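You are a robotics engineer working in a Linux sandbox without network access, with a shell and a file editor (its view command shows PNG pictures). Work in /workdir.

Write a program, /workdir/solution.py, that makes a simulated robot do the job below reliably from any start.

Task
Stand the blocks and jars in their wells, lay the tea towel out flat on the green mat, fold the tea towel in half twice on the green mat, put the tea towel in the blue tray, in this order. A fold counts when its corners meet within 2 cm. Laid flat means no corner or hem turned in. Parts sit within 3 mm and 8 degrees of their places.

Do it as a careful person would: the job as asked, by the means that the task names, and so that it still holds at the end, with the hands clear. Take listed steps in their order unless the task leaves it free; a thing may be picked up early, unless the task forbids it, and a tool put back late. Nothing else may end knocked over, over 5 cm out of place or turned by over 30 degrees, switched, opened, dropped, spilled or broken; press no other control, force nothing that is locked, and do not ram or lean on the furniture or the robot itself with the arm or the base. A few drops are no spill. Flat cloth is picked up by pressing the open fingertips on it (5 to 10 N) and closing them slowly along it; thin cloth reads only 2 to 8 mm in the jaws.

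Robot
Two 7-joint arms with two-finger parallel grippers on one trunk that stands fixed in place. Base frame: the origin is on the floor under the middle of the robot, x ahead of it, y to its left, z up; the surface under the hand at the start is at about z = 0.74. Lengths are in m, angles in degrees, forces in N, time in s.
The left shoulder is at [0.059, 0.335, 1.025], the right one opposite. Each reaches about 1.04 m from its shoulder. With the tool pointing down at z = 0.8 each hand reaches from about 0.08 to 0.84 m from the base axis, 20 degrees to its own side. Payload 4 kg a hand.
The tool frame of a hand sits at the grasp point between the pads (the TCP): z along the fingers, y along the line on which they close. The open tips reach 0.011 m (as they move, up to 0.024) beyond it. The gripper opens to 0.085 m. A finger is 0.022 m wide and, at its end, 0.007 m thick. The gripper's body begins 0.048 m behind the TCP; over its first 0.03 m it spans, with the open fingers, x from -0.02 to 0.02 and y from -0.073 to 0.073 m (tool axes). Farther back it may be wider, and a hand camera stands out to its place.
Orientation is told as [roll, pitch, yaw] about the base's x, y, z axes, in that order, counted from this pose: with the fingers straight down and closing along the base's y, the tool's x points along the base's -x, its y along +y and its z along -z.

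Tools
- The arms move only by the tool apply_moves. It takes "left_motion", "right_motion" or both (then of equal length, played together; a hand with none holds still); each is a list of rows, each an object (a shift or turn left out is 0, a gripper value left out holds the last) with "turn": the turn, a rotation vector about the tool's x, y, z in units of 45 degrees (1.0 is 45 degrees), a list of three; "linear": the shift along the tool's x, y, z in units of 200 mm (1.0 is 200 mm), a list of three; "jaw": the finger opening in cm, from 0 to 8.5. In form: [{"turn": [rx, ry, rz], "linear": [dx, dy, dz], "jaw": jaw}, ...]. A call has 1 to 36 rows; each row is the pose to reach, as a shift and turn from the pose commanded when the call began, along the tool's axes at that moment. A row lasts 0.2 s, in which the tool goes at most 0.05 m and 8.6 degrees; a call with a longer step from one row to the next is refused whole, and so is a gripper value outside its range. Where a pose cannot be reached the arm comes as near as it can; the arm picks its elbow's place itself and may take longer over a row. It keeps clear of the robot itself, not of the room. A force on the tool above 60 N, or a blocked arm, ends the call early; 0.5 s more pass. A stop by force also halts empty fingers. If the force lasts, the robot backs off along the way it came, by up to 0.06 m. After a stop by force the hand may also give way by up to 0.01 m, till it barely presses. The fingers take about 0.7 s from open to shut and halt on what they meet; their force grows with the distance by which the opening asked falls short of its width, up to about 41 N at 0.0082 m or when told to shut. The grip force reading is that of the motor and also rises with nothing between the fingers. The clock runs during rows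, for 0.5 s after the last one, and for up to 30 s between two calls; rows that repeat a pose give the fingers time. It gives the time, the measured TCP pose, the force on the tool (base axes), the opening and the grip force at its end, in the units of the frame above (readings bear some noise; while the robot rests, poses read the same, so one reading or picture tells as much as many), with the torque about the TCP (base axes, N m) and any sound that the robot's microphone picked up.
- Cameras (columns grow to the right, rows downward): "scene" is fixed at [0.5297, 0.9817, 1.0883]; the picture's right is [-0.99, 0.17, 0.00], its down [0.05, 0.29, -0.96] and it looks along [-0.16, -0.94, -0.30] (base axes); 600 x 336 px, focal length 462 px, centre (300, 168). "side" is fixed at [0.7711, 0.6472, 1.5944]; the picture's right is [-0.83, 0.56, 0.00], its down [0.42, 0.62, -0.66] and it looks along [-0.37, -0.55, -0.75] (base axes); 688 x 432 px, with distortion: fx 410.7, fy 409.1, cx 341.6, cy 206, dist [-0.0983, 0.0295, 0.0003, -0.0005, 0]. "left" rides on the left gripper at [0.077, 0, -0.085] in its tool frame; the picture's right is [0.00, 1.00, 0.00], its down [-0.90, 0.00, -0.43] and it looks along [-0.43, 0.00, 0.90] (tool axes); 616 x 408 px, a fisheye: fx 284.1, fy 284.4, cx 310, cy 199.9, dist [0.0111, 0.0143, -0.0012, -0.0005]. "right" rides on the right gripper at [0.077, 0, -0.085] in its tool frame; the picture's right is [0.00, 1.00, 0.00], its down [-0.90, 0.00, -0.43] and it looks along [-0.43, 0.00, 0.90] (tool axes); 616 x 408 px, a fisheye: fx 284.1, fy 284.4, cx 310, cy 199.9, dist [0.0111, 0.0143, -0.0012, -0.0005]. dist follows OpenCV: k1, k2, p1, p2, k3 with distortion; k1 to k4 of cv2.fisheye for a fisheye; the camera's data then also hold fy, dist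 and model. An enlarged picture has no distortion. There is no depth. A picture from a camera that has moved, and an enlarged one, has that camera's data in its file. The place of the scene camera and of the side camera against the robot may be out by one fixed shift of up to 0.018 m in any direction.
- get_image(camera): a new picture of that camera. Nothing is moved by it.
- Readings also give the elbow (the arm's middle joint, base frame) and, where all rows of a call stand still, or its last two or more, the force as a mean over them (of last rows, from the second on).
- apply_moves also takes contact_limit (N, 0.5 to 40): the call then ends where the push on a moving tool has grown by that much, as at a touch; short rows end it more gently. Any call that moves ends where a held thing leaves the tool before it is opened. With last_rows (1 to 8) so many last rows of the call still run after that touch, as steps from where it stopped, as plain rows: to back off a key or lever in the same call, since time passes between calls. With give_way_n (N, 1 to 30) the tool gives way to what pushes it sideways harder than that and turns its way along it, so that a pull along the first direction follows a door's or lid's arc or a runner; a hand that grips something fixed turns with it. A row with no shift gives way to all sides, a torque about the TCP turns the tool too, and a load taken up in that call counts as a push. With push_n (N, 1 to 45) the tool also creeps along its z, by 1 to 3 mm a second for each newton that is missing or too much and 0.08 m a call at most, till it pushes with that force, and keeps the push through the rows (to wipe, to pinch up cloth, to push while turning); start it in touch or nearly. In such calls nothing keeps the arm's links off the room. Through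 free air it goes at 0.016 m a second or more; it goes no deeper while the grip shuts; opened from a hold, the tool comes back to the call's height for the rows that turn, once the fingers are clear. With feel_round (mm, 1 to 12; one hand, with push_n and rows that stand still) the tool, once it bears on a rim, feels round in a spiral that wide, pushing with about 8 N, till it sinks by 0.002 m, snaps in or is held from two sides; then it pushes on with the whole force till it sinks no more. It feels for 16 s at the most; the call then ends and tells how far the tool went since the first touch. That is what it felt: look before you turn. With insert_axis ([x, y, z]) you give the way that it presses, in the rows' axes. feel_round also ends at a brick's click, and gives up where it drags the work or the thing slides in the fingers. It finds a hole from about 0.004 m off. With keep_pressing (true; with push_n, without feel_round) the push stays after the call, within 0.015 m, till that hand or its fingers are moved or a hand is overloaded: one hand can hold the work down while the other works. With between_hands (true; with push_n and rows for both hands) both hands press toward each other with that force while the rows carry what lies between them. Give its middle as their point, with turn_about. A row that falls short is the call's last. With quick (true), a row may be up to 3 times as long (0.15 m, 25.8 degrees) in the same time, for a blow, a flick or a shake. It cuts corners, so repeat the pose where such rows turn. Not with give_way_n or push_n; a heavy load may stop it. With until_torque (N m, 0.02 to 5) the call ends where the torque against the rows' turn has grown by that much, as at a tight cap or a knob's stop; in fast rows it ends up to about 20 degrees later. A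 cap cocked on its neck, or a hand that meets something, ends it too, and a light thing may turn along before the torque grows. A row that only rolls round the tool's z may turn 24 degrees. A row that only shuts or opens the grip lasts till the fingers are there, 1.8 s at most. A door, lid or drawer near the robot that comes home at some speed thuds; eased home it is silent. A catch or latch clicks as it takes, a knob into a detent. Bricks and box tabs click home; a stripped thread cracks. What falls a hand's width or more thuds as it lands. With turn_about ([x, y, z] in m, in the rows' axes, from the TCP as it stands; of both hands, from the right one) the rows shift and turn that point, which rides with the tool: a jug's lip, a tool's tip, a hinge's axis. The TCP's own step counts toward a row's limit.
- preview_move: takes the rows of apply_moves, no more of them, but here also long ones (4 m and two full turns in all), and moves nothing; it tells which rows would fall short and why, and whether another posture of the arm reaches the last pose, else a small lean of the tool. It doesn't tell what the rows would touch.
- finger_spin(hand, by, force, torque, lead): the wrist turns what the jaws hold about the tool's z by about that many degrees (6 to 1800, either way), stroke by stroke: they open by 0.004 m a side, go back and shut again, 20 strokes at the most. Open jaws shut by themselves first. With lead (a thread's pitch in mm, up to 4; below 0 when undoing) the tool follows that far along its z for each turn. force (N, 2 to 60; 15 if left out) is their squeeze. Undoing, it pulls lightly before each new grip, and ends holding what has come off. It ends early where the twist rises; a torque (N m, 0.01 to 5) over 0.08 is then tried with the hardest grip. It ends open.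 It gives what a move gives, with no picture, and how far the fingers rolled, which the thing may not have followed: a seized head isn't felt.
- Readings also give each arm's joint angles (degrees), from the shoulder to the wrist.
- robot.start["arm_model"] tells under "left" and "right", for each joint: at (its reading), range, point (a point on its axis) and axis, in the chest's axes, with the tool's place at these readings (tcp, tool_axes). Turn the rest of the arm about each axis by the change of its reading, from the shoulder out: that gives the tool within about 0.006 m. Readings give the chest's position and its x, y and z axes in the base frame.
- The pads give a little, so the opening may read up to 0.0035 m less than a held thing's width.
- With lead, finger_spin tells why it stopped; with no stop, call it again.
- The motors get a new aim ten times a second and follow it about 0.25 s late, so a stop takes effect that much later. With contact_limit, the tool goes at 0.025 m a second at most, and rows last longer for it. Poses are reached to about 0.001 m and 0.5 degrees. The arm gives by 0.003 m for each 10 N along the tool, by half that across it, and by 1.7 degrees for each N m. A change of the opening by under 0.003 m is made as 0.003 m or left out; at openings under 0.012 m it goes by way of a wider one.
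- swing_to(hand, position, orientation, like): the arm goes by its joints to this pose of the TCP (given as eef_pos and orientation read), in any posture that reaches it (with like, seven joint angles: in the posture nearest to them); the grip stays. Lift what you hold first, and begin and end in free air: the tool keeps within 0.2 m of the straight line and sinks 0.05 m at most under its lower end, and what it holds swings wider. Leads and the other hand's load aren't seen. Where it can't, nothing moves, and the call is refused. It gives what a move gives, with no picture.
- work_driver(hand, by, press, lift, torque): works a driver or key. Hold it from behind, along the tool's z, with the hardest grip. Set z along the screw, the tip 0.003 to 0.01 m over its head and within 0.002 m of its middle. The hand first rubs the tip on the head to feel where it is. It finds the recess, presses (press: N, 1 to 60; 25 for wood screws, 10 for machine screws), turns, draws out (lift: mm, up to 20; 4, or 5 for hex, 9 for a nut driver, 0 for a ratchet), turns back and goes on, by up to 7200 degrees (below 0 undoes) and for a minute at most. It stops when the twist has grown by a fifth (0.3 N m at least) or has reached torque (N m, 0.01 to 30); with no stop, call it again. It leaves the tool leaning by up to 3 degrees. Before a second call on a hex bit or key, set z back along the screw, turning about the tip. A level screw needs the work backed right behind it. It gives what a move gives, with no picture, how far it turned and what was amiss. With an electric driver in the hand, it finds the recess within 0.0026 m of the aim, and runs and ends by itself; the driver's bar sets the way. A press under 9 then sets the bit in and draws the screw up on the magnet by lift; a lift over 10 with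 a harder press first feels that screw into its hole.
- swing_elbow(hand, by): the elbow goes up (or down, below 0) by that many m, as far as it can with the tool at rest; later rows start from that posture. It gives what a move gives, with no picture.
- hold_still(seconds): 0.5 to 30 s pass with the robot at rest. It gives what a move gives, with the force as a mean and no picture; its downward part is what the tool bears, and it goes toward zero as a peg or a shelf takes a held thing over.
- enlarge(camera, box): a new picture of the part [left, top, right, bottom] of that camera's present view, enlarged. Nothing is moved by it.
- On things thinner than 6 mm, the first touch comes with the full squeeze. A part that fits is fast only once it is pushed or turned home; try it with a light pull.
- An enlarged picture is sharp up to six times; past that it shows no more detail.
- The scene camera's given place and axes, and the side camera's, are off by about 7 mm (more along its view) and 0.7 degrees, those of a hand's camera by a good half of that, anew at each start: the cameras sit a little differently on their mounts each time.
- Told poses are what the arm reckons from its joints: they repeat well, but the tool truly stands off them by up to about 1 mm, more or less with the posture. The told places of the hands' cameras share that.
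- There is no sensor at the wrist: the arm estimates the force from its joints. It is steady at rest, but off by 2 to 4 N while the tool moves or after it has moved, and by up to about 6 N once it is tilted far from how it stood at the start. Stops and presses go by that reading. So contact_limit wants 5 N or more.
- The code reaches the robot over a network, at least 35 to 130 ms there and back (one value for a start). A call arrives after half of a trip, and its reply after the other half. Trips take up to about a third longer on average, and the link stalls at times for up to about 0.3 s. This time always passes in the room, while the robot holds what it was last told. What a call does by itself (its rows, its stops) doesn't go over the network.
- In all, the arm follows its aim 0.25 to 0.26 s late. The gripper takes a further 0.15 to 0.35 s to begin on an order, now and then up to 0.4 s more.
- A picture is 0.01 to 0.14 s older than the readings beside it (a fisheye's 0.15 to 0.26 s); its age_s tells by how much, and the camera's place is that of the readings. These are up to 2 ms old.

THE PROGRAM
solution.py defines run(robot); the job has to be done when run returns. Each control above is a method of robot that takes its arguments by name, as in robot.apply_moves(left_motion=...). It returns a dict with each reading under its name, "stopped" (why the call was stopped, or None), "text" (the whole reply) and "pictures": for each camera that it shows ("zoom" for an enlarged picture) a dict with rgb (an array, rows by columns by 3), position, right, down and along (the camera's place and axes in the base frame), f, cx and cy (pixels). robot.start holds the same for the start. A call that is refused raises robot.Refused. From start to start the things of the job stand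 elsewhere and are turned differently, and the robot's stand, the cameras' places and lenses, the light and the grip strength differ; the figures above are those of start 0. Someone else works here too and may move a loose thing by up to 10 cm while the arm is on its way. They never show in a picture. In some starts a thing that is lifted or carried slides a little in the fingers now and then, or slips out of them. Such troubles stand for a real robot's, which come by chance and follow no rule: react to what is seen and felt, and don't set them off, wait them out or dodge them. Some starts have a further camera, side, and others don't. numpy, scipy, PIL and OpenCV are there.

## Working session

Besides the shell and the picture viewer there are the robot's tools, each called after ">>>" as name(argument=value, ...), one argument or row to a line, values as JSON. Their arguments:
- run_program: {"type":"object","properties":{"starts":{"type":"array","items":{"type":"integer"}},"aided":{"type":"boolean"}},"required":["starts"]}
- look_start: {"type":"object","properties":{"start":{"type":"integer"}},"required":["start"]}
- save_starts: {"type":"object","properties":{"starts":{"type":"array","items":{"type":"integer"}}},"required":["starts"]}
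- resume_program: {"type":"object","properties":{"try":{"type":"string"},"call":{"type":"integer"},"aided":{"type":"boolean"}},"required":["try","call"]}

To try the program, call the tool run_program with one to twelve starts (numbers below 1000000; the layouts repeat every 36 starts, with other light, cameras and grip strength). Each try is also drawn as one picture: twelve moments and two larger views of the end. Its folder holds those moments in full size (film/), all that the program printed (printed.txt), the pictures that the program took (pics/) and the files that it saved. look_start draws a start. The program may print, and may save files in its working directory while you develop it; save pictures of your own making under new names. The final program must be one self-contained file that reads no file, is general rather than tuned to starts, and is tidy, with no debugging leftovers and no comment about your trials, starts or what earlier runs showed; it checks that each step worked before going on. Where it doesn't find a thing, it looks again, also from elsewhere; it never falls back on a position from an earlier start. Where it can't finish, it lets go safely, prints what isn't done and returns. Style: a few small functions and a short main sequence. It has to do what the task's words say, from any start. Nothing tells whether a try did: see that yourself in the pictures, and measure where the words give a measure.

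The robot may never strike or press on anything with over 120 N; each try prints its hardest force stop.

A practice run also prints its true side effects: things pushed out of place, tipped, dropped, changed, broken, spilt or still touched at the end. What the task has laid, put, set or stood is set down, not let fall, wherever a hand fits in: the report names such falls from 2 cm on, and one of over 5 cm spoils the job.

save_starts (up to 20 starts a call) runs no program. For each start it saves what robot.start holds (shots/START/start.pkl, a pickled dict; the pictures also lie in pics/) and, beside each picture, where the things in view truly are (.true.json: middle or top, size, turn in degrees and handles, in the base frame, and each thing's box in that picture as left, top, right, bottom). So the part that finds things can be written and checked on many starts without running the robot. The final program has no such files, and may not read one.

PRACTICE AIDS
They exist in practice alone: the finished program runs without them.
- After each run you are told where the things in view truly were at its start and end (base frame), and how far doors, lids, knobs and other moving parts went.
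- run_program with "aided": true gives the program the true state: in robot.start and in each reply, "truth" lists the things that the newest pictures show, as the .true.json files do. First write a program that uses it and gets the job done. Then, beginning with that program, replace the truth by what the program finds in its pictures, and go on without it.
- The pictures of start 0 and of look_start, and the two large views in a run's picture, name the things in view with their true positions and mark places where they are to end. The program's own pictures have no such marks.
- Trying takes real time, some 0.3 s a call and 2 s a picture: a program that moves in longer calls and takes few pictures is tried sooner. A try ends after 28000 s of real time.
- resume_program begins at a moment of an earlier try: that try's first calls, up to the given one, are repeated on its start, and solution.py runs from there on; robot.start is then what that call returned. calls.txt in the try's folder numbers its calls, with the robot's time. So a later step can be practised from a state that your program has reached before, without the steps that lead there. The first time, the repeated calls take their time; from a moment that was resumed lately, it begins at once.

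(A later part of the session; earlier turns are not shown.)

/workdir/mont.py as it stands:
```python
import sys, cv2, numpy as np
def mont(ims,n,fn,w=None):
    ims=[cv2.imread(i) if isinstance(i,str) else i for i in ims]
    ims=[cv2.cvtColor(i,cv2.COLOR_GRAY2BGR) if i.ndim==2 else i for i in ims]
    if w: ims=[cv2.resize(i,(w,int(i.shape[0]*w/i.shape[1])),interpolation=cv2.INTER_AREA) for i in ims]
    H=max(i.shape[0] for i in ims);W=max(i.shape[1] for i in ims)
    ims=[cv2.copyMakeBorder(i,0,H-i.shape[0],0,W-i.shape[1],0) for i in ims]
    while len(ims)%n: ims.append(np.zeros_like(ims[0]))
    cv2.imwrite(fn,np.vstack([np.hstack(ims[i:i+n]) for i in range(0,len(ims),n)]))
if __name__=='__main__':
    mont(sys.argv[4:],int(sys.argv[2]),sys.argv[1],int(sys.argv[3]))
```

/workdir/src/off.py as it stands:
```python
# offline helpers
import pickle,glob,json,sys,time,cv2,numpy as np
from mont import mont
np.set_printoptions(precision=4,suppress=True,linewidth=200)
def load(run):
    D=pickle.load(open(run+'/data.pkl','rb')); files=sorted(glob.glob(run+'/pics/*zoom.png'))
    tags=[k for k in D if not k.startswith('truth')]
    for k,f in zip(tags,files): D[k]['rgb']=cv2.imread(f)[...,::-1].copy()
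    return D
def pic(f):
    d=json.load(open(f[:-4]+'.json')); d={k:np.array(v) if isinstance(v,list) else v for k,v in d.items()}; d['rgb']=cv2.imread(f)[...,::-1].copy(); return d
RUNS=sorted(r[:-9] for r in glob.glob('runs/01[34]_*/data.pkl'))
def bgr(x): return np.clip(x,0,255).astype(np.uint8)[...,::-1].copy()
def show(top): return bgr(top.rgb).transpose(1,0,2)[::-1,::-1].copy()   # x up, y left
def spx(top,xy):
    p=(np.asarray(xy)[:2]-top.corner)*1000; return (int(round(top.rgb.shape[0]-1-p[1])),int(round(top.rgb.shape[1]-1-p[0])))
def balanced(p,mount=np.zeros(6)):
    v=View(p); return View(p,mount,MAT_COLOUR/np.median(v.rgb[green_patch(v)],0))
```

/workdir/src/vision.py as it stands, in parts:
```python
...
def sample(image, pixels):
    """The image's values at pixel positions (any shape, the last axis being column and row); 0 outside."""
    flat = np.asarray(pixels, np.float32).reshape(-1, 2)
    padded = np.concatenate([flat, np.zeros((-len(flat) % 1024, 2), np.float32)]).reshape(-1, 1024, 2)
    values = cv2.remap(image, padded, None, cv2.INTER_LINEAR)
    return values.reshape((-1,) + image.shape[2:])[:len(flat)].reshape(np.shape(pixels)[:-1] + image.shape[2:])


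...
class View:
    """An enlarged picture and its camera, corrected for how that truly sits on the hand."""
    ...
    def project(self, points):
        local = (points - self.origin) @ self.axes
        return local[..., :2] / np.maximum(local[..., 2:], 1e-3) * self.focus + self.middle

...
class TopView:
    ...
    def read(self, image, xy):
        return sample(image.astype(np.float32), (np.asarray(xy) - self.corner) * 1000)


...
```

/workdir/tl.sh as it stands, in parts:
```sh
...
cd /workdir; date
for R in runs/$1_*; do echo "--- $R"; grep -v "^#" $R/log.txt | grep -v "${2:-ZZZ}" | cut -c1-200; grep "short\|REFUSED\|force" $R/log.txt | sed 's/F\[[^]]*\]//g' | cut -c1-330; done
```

```bash
cd /workdir; cat > rows.py <<'E'
import sys,glob,cv2,numpy as np
from mont import mont
run=sys.argv[1]; n=int(sys.argv[2]); w=int(sys.argv[3]); starts=sys.argv[4:]
ims=[]
for s in starts:
    fs=sorted(glob.glob(f'runs/{run}_start{s}/t*.jpg'))
    fs=fs[1:1+n] if len(fs)>n else fs
    row=[cv2.imread(f) for f in fs]
    for i,f in zip(row,fs): cv2.putText(i,f'{s}:{f[-7:-4]}',(5,40),0,1.3,(0,255,255),3)
    ims+=row+[np.zeros_like(row[0])]*(n-len(row))
mont(ims,n,'v/m.png',w)
E
python3 rows.py 019 6 330 0 2 4 22; for s in 0 2 4 22; do echo "--- $s"; grep "^==\|^TOWEL \[\|TROUBLE\|^taut" runs/019_start$s/log.txt | sed 's/TOWEL \[\[.*\]\]//; s/^taut \([0-9.]*\) \[[^,]*, \([^,]*\),.*/T\1 \2/' | tr '\n' ';' | cut -c1-900; echo; done
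```

```text
--- 0
 0.24 0.817 | 01 151 23 134 12 156 30 114;== pull; 0.3 1.031 | 01 362 23 273 12 273 30 244;T0.4737 -4.1; 0.52 0.765 | 01 404 23 335 12 240 30 294;T0.3214 -1.9; 0.9 0.767 | 01 449 23 345 12 299 30 293;== hem;T0.3629 -2.6; 0.93 0.765 | 01 452 23 383 12 309 30 312;== hem;T0.3216 -2.0; 0.92 0.761 | 01 392 23 358 12 300 30 300;== hem;T0.3313 -3.6; 0.91 0.76 | 01 379 23 385 12 299 30 308;

--- 2
 0.23 0.813 | 01 165 23 183 12 138 30 79;== pull; 0.24 1.042 | 01 304 23 271 12 253 30 225;T0.4544 -1.5; 0.52 0.774 | 01 414 23 328 12 221 30 303;T0.3219 -1.8; 0.89 0.768 | 01 441 23 340 12 290 30 295;== hem;T0.3664 -2.2; 0.99 0.75 | 01 450 23 451 12 311 30 313;== hem;T0.3701 -1.0; 0.96 0.752 | 01 447 23 432 12 314 30 297;== hem;T0.3658 -0.9; 1.0 0.75 | 01 454 23 453 12 314 30 313;

--- 4
 0.23 0.808 | 01 152 23 186 12 149 30 68;== pull; 0.18 1.029 | 01 333 23 252 12 237 30 190;T0.4266 -2.0; 0.58 0.771 | 01 359 23 308 12 235 30 294;TROUBLE the towel's next corner does not show ['pull_out', 'ear']; 0.59 0.77 | 01 359 23 334 12 258 30 294;== pull; 0.12 1.031 | 01 277 23 211 12 244 30 249;TROUBLE the arm did not arrive (fell short) ['pull_out', 'trail', 'pinch', 'touch_down', 'travel', 'swing', 'go']; 0.18 0.808 | 01 137 23 33 12 61 30 165;== pull; 0.26 1.036 | 01 287 23 335 12 230 30 231;T0.4565 -1.9; 0.56 0.767 | 01 379 23 428 12 292 30 216;== pull; 0.36 1.031 | 01 308 23 259 12 239 30 122;T0.4413 -2.7; 0.52 0.765 | 01 395 23 348 12 215 30 122;T0.3672 -2.9; 0.97 0.756 | 01 446 23 446 12 306 30 302;

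--- 22
 0.24 0.814 | 01 136 23 133 12 162 30 118;== pull; 0.24 1.042 | 01 289 23 301 12 258 30 171;T0.3735 -2.6; 0.51 0.779 | 01 434 23 331 12 201 30 173;TROUBLE the towel's next corner does not show ['pull_out', 'ear']; 0.52 0.779 | 01 434 23 329 12 203 30 173;== hem;T0.3708 -0.8; 0.65 0.768 | 01 449 23 404 12 315 30 161;== hem;T0.361 -1.1; 0.95 0.763 | 01 409 23 446 12 300 30 294;== hem;T0.366 -0.6; 1.0 0.751 | 01 445 23 438 12 311 30 296;
```

View /workdir/v/m.png

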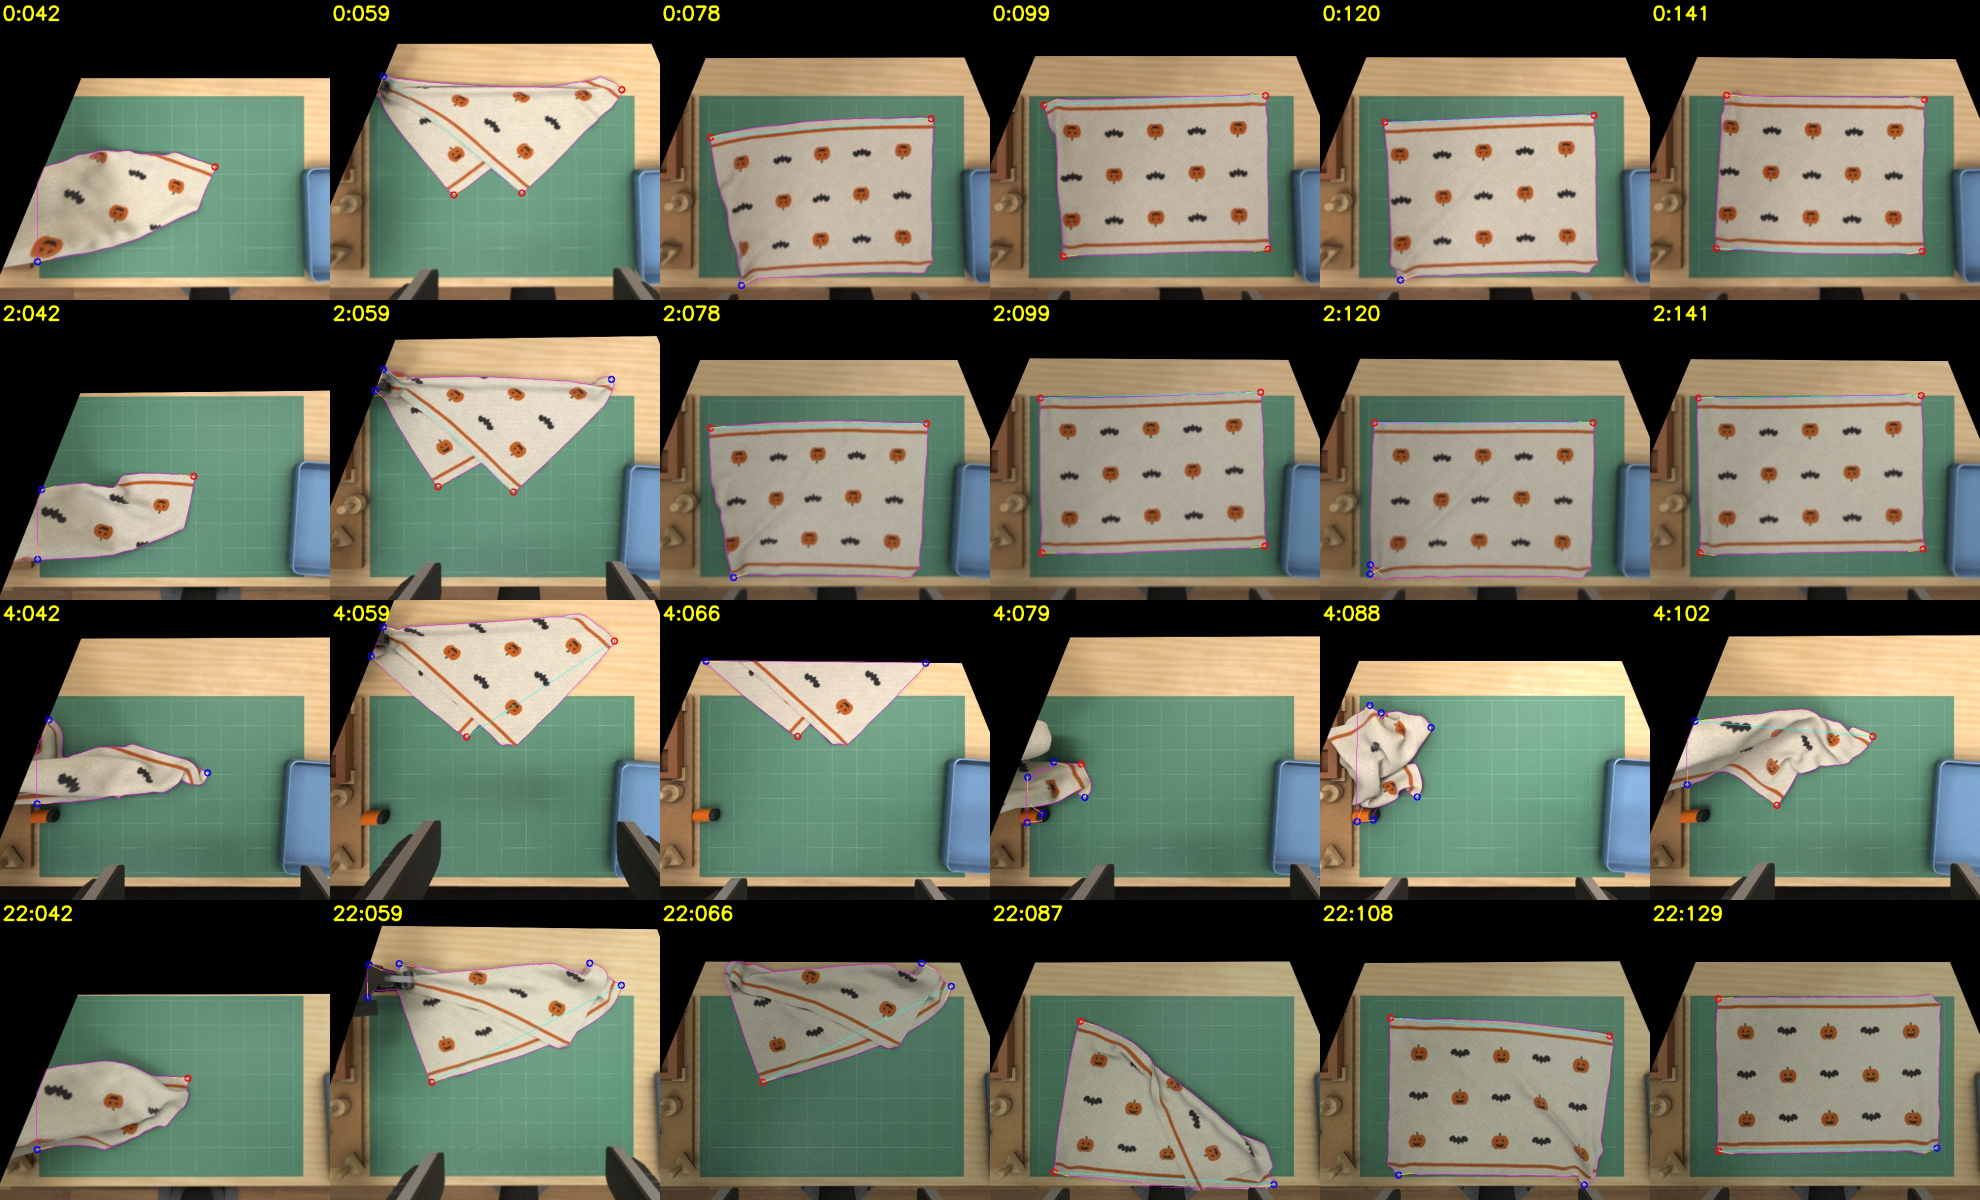

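```bash
cd /workdir && python3 rows.py 019 6 330 1 3 5 21; for s in 1 3 5 21; do echo "--- $s"; grep "^==\|^TOWEL \[\|TROUBLE\|^taut" runs/019_start$s/log.txt | sed 's/TOWEL \[\[.*\]\]//; s/^taut \([0-9.]*\) \[[^,]*, \([^,]*\),.*/T\1 \2/' | tr '\n' ';' | cut -c1-1000; echo; done
```

```text
--- 1
 0.25 0.817 | 01 152 23 131 12 157 30 133;== pull; 0.23 1.038 | 01 318 23 277 12 271 30 183;T0.4487 -3.5; 0.61 0.77 | 01 428 23 336 12 250 30 142;TROUBLE the towel's next corner does not show ['pull_out', 'ear']; 0.62 0.764 | 01 428 23 332 12 240 30 142;== hem;T0.4372 -2.6; 0.88 0.755 | 01 453 23 451 12 255 30 255;== hem;T0.435 -4.2; 0.92 0.761 | 01 458 23 426 12 311 30 272;== hem;T0.4405 -0.8; 0.89 0.752 | 01 449 23 447 12 253 30 250;

--- 3
 0.26 0.813 | 01 149 23 153 12 152 30 116;== pull; 0.26 1.032 | 01 305 23 269 12 250 30 227;T0.4797 -2.5; 0.55 0.769 | 01 439 23 346 12 235 30 263;TROUBLE the towel's next corner does not show ['pull_out', 'ear']; 0.56 0.77 | 01 440 23 329 12 212 30 263;== pull; 0.26 1.03 | 01 363 23 149 12 239 30 121;TROUBLE the arm did not arrive (stopped in row 3 (right hand): the held thing left the tool; the commanded pose is now the measured one) ['pull_out', 'trail', 'rise', 'go']; 0.28 0.821 | 01 269 23 166 12 49 30 114;== pull; 0.3 1.03 | 01 339 23 324 12 127 30 236;T0.4781 -4.3; 0.55 0.77 | 01 426 23 416 12 245 30 232;T0.4273 -2.1; 0.88 0.756 | 01 448 23 447 12 251 30 249;== hem;T0.4298 -4.6; 0.87 0.757 | 01 456 23 429 12 269 30 267;

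--- 5
 0.25 0.811 | 01 149 23 115 12 165 30 147;== pull; 0.26 1.027 | 01 237 23 267 12 251 30 111;T0.3811 -4.1; 0.62 0.778 | 01 448 23 345 12 232 30 92;TROUBLE the towel's next corner does not show ['pull_out', 'ear']; 0.63 0.777 | 01 448 23 343 12 218 30 93;== hem;T0.437 -3.4; 0.88 0.751 | 01 451 23 452 12 252 30 248;== hem;T0.4326 -3.6; 0.89 0.763 | 01 458 23 439 12 258 30 301;== hem;T0.4357 -2.6; 0.83 0.751 | 01 454 23 455 12 219 30 219;

--- 21
 0.23 0.809 | 01 133 23 173 12 170 30 95;== pull; 0.27 1.025 | 01 340 23 253 12 238 30 223;T0.4793 -3.6; 0.56 0.766 | 01 438 23 354 12 218 30 286;T0.3925 -2.6; 0.88 0.767 | 01 449 23 356 12 269 30 310;== hem;T0.435 -1.1; 0.9 0.769 | 01 441 23 455 12 256 30 284;== hem;T0.4378 -2.5; 0.85 0.765 | 01 454 23 444 12 259 30 222;== pull; 0.4 1.026 | 01 395 23 324 12 240 30 190;T0.4797 -2.0; 0.57 0.766 | 01 447 23 402 12 182 30 244;
```

View /workdir/v/m.png

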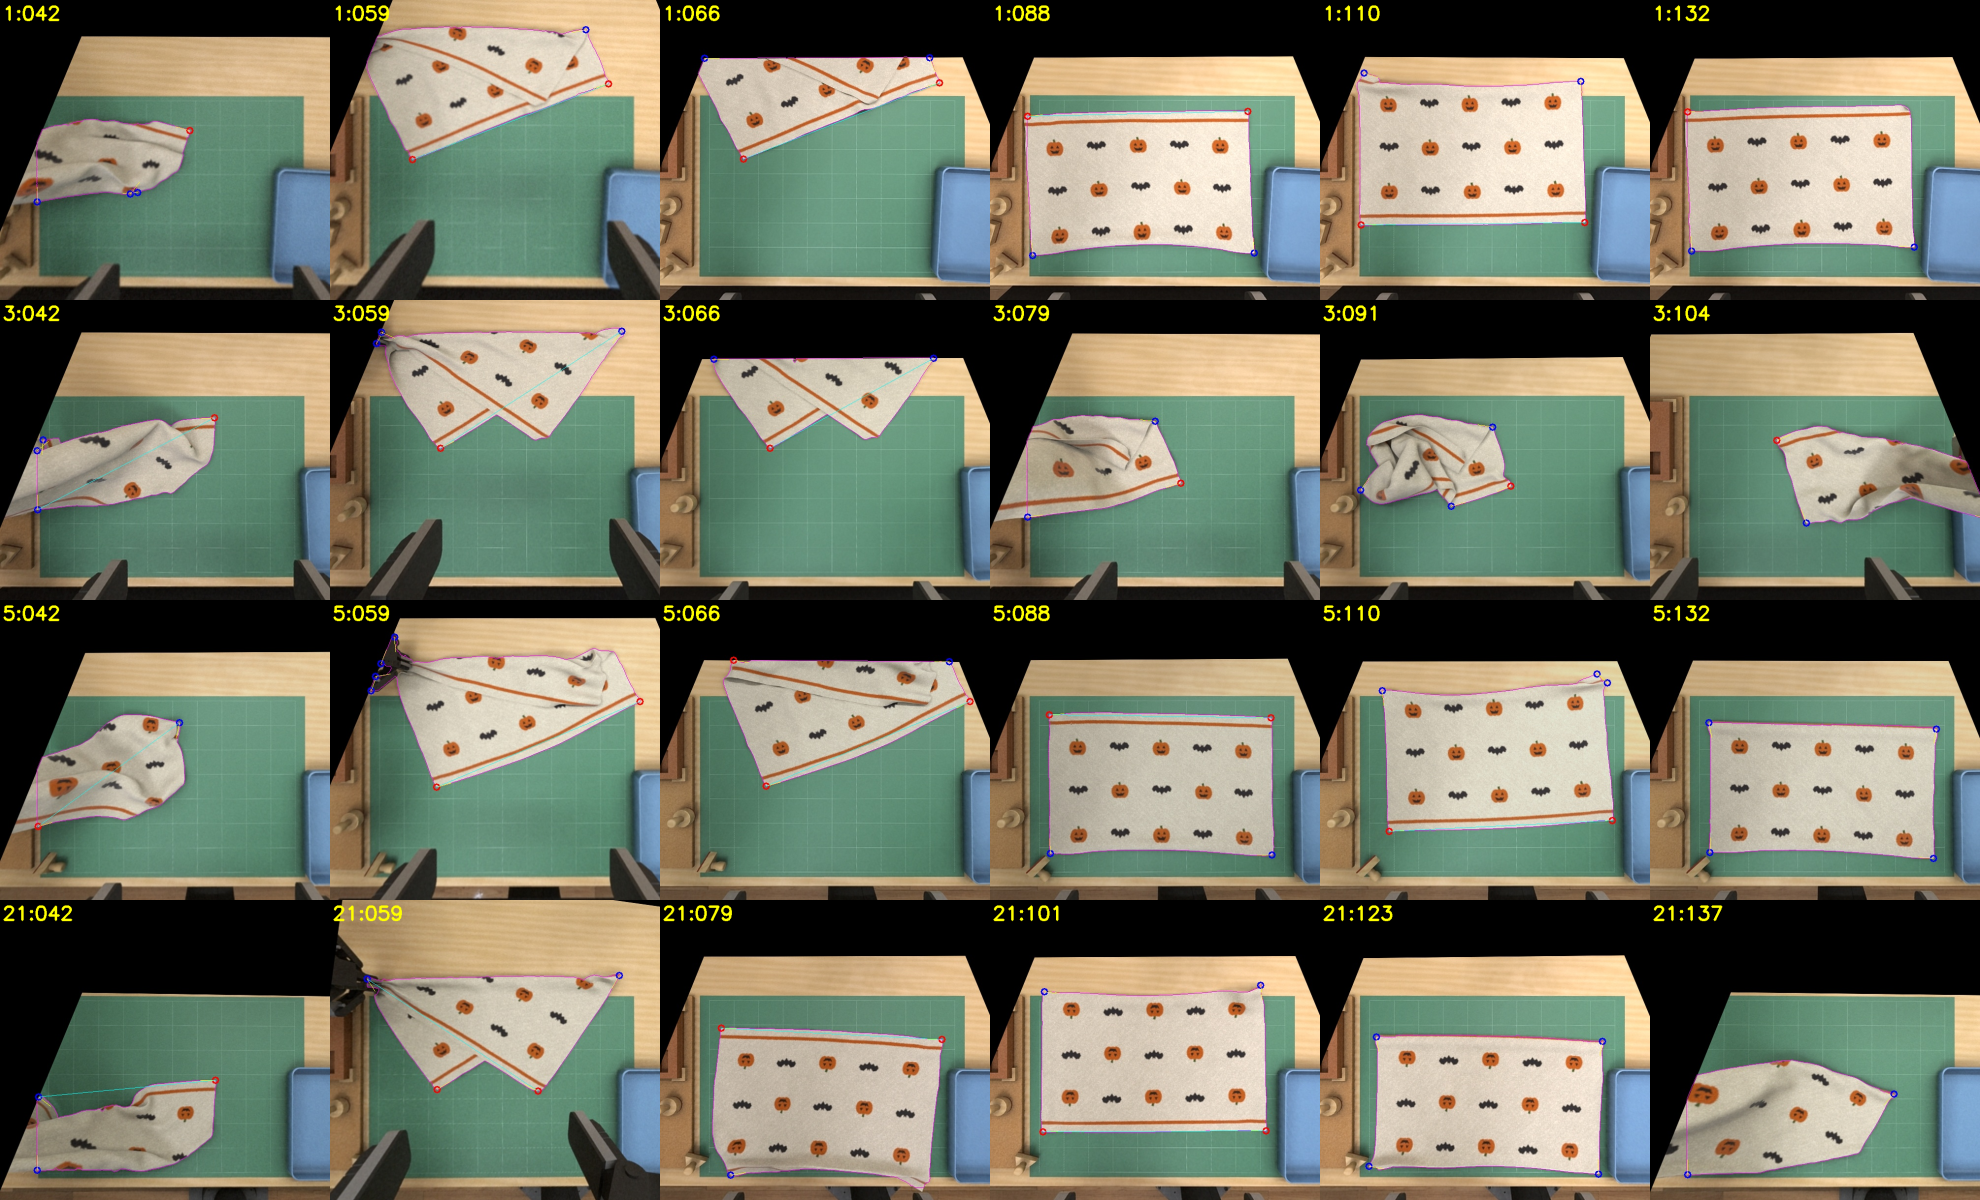

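```bash
cd /workdir && python3 - <<'E'
import sys; sys.path.insert(0,'src')
from off import *
print(RUNS)
D=load(RUNS[0]); print(list(D)); print([ (t['name'],t.get('centre'),t.get('yaw'),t.get('tilt')) for t in D['truth']][:3], [k for k in D['truth'][0]])
mont([bgr(D[k]['rgb']) for k in ('B0','B1','B2','B3','H0','H2')],3,'v/m.png')
for k in ('B0','B1','B2','B3','H0','H2'): print(k,D[k]['position'],D[k]['along'],D[k]['f'])
E
cat src/e2.py
```

```text
['runs/013_start0', 'runs/013_start1', 'runs/013_start4', 'runs/013_start5', 'runs/014_start10', 'runs/014_start12', 'runs/014_start2', 'runs/014_start21', 'runs/014_start26', 'runs/014_start29', 'runs/014_start6']
['truth', 'L0', 'truth_L0', 'L1', 'truth_L1', 'L2', 'truth_L2', 'L3', 'truth_L3', 'B0', 'truth_B0', 'H0', 'truth_H0', 'B1', 'truth_B1', 'B2', 'truth_B2', 'H2', 'truth_H2', 'B3', 'truth_B3', 'R0', 'truth_R0', 'R1', 'truth_R1', 'R2', 'truth_R2', 'R3', 'truth_R3']
[('round printing block', [0.477, 0.361, 0.769], 76.0, 0), ('square printing block', [0.401, 0.518, 0.769], 77.0, 0), ('oblong printing block', [0.473, 0.445, 0.769], -82.0, 0)] ['name', 'centre', 'size', 'yaw', 'tilt', 'foot_top_z']
B0 [0.4278 0.3519 1.0117] [-0.0058  0.4261 -0.9046] 539.6
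B1 [0.5205 0.4437 1.0112] [-0.434   0.004  -0.9009] 538.2
B2 [0.4286 0.5375 1.0123] [-0.0021 -0.4311 -0.9023] 537.3
B3 [0.3346 0.4447 1.0097] [ 0.4391  0.0018 -0.8985] 536.3
H0 [0.5967 0.3701 0.973 ] [ 0.003   0.4329 -0.9015] 536.3
H2 [0.598  0.5198 0.9726] [-0.0056 -0.4307 -0.9024] 540.5
def xlook(a,h,target,yaw,dist,half,tag,tilt=20.0,other={}):
    back=-direction(yaw)   # from target toward the camera
    cam=target+dist*at(back*np.sin(np.radians(tilt)),np.cos(np.radians(tilt)))
    p=Pose(cam,yaw,jaw=WIDE); p=p.moved(-p.axes@np.array([0.077,0,-0.085])); p=reachable(h,p)
    st=a.move({h:p,**other})
    q=a.pose(h); loc=q.axes.T@(target-q.pos)-np.array([0.077,0,-0.085])
    c=np.array([loc[1],loc@[-.903,0,-.43],loc@[-.43,0,.903]]); th=np.arctan2(np.hypot(c[0],c[1]),c[2])
    px=np.array([310,200])+284*th*unit(c[:2]); r=284*np.radians(half)
    box=[int(max(px[0]-r,0)),int(max(px[1]-r,0)),int(min(px[0]+r,616)),int(min(px[1]+r,408))]
    o=a.robot.enlarge(camera=h,box=box); z=o['pictures']['zoom']
    DATA[tag]=dict(z,tool=q.pos,axes=q.axes,box=box,rgb=None,n=a.robot.n); DATA['truth_'+tag]=o.get('truth')
    log(tag,st,box,z['f'],q.axes.T@(z['position']-q.pos),q.lean)
DATA={}
def run(robot):
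    a=start_arms(robot)
    T={t['name']:t for t in robot.start['truth']}; DATA['truth']=robot.start['truth']
    m=np.array(T['green mat']['top']); b=m+[0.01,0.375,0.009]
    park={'right':Pose(np.array([0.35,-0.35,1.05]),0)}
    for i,y in enumerate((0,-90,-180,-270)):
        xlook(a,'left',m,y,0.40,38,'L%d'%i,other=park if i==0 else {})
    for i,y in enumerate((-270,-180,-90,0)):
        xlook(a,'left',b+[-0.085,0,0.01],y,0.28,32,'B%d'%i)
        if i%2==0: xlook(a,'left',b+[0.085,0,0.018],y,0.22,27,'H%d'%i)
    a.go({'left':Pose(np.array([0.35,0.62,1.05]),0)}); log(a.reading['left_joint angles'],a.reading['right_joint angles'])
    for i,y in enumerate((0,-90,-180,-270)):
        xlook(a,'right',m,y,0.40,38,'R%d'%i)
    log(a.reading['left_joint angles'],a.reading['right_joint angles'])
    pickle.dump(DATA,open('data.pkl','wb'))
```

View /workdir/v/m.png

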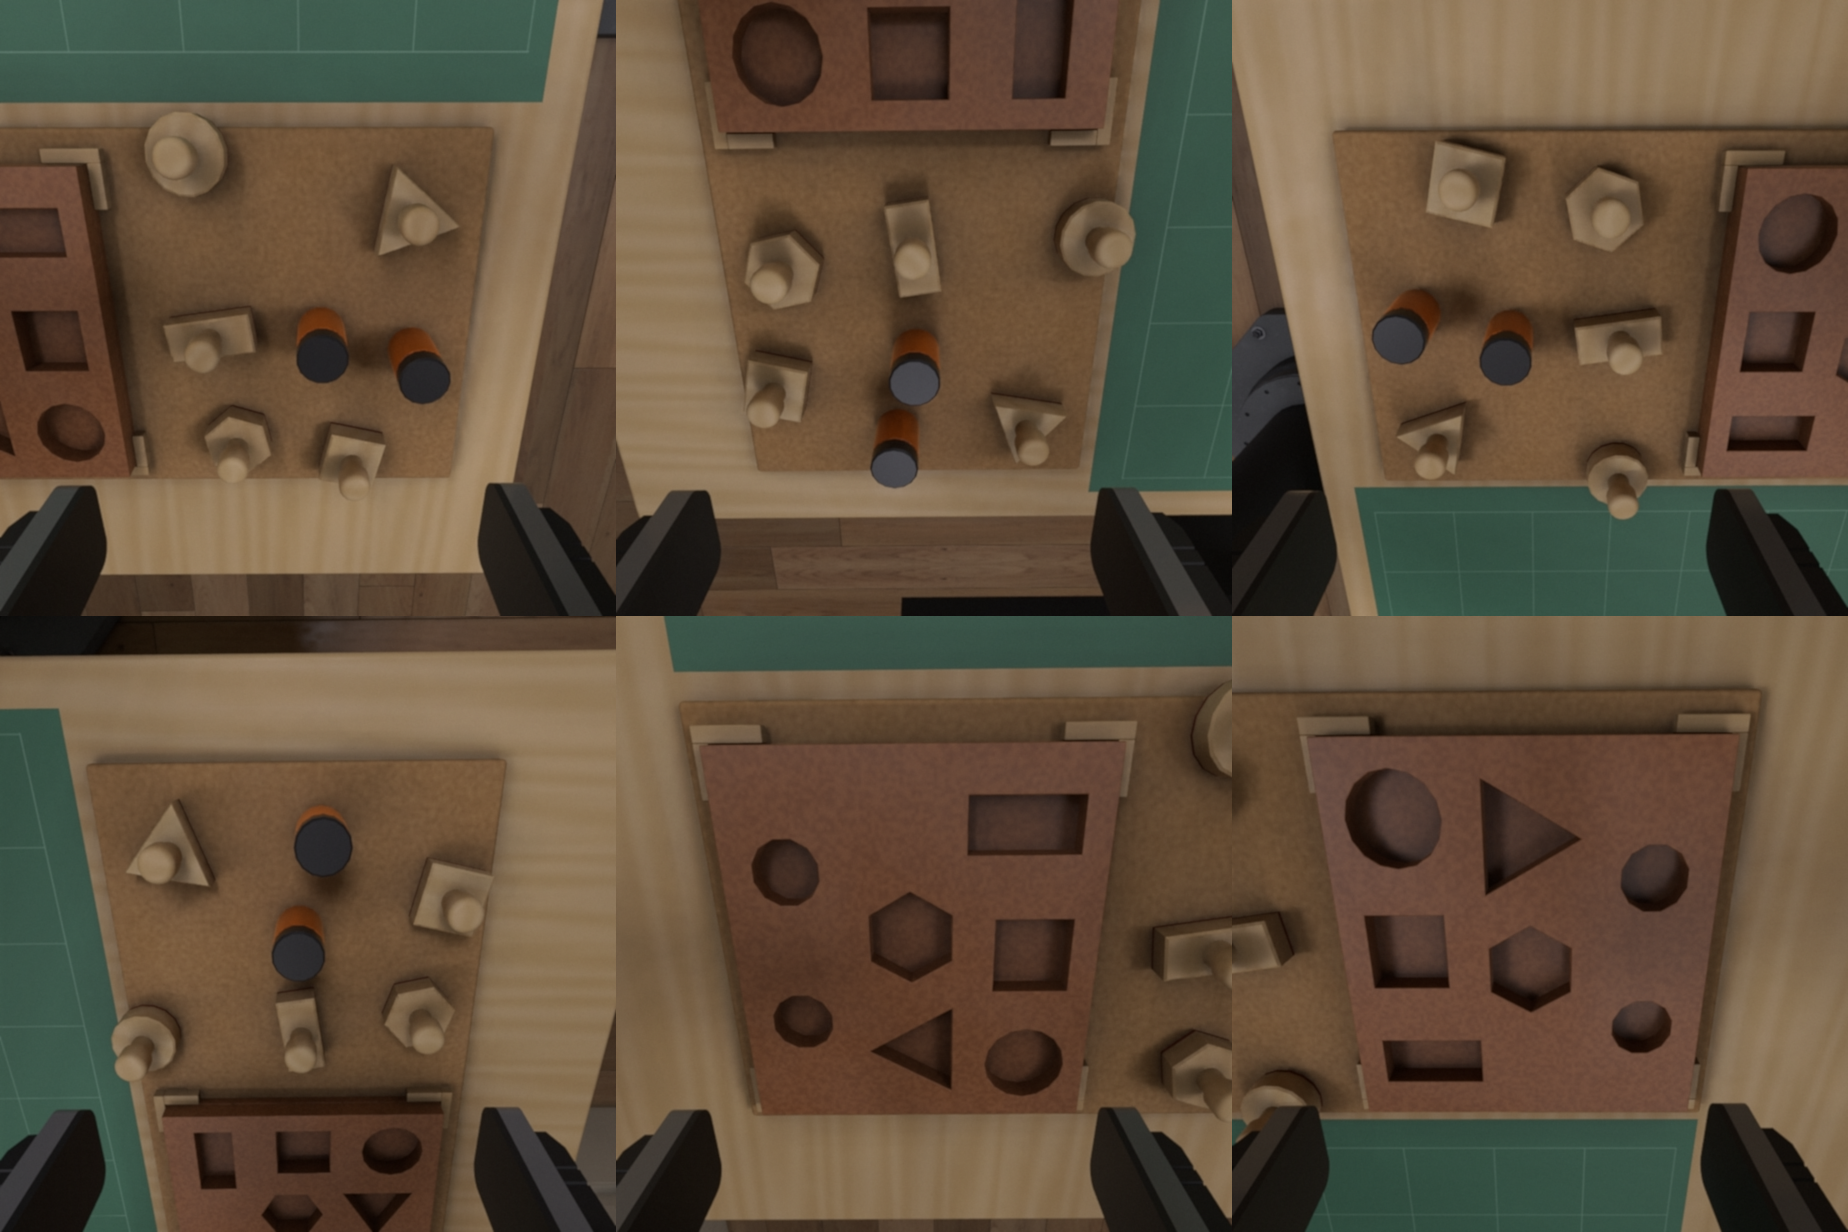

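```bash
cd /workdir && cat src/core.py src/vision.py > /tmp/lib.py && echo "def log(*a): print(*a)" >> /tmp/lib.py && cat > /tmp/a.py <<'E'
import sys; sys.path[:0]=['/workdir/src','/workdir','/tmp']
from lib import *
exec(open('/workdir/src/off.py').read())
r='runs/013_start0'; D=load(r); C=pickle.load(open(r+'/cal.pkl','rb'))
h=np.array([0.598,0.445])
ims=[]
for k in ('H0','H2'):
    v=View(D[k],*C['L'])
    g=np.arange(-0.09,0.09,0.0002); X,Y=np.meshgrid(g,g[::-1])
    im=bgr(sample(v.rgb*1.3,v.project(np.dstack([X+h[0],Y+h[1],X*0+0.767]))))
    for t in np.arange(-0.08,0.081,0.02):
        p=int(round((t+0.09)/0.0002)); im[p,::6]=255; im[::6,p]=255
    ims.append(im)
mont(ims,2,'v/m.png')
E
python3 /tmp/a.py
```

```text
(no output)
```

View /workdir/v/m.png

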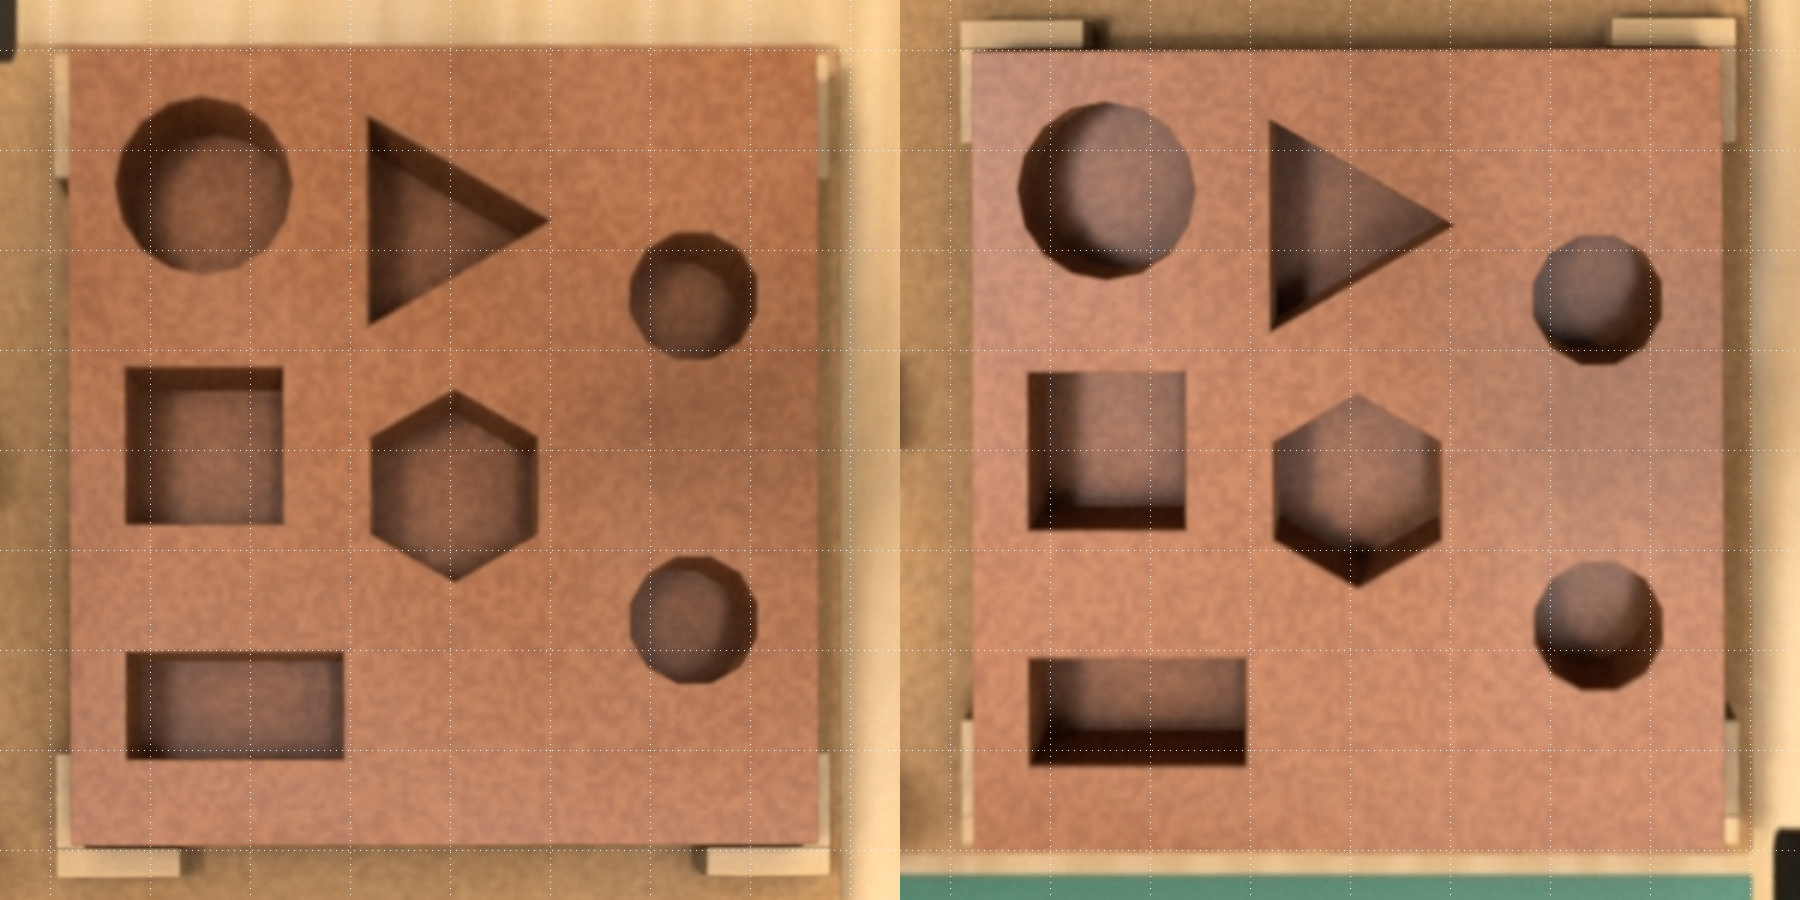

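```bash
cd /workdir && cat > /tmp/a.py <<'E'
import sys; sys.path[:0]=['/workdir/src','/workdir','/tmp']
from lib import *
exec(open('/workdir/src/off.py').read())
ims=[]
for r,name in (('runs/013_start5','three'),('runs/014_start6','three'),('runs/013_start1','square'),('runs/014_start21','three'),('runs/013_start4','ink'),('runs/014_start26','six')):
    D=load(r); C=pickle.load(open(r+'/cal.pkl','rb'))
    T=sorted([t for t in D['truth'] if t['name'].startswith(name)],key=lambda t:-t['tilt'])[0]; print(T)
    for k in ('B0','B1','B2','B3'):
        v=View(D[k],*C['L']); p=v.project(np.array(T['centre']))
        ims.append(cv2.resize(cv2.getRectSubPix(bgr(v.rgb),(120,120),tuple(p)),(320,320),interpolation=cv2.INTER_CUBIC))
ims=[ims[4*i+j] for j in range(4) for i in range(6)]
mont(ims,6,'v/m.png')
E
python3 /tmp/a.py
```

```text
{'name': 'three-sided printing block', 'centre': [0.299, 0.304, 0.757], 'size': [0.04, 0.034, 0.04], 'yaw': -6.0, 'tilt': 90, 'foot_top_z': [0.74, 0.774]}
{'name': 'three-sided printing block', 'centre': [0.434, 0.366, 0.749], 'size': [0.04, 0.034, 0.04], 'yaw': -140.0, 'tilt': 90, 'foot_top_z': [0.723, 0.775]}
{'name': 'square printing block', 'centre': [0.224, 0.579, 0.764], 'size': [0.03, 0.03, 0.04], 'yaw': 111.0, 'tilt': 35, 'foot_top_z': [0.739, 0.789]}
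{'name': 'three-sided printing block', 'centre': [0.461, 0.44, 0.767], 'size': [0.04, 0.034, 0.04], 'yaw': -54.0, 'tilt': 18, 'foot_top_z': [0.74, 0.794]}
{'name': 'ink jar', 'centre': [0.348, 0.268, 0.752], 'size': [0.024, 0.024, 0.042], 'yaw': -177.0, 'tilt': 90, 'foot_top_z': [0.735, 0.768]}
{'name': 'six-sided printing block', 'centre': [0.513, 0.607, 0.769], 'size': [0.037, 0.032, 0.04], 'yaw': -78.0, 'tilt': 0, 'foot_top_z': [0.749, 0.789]}
```

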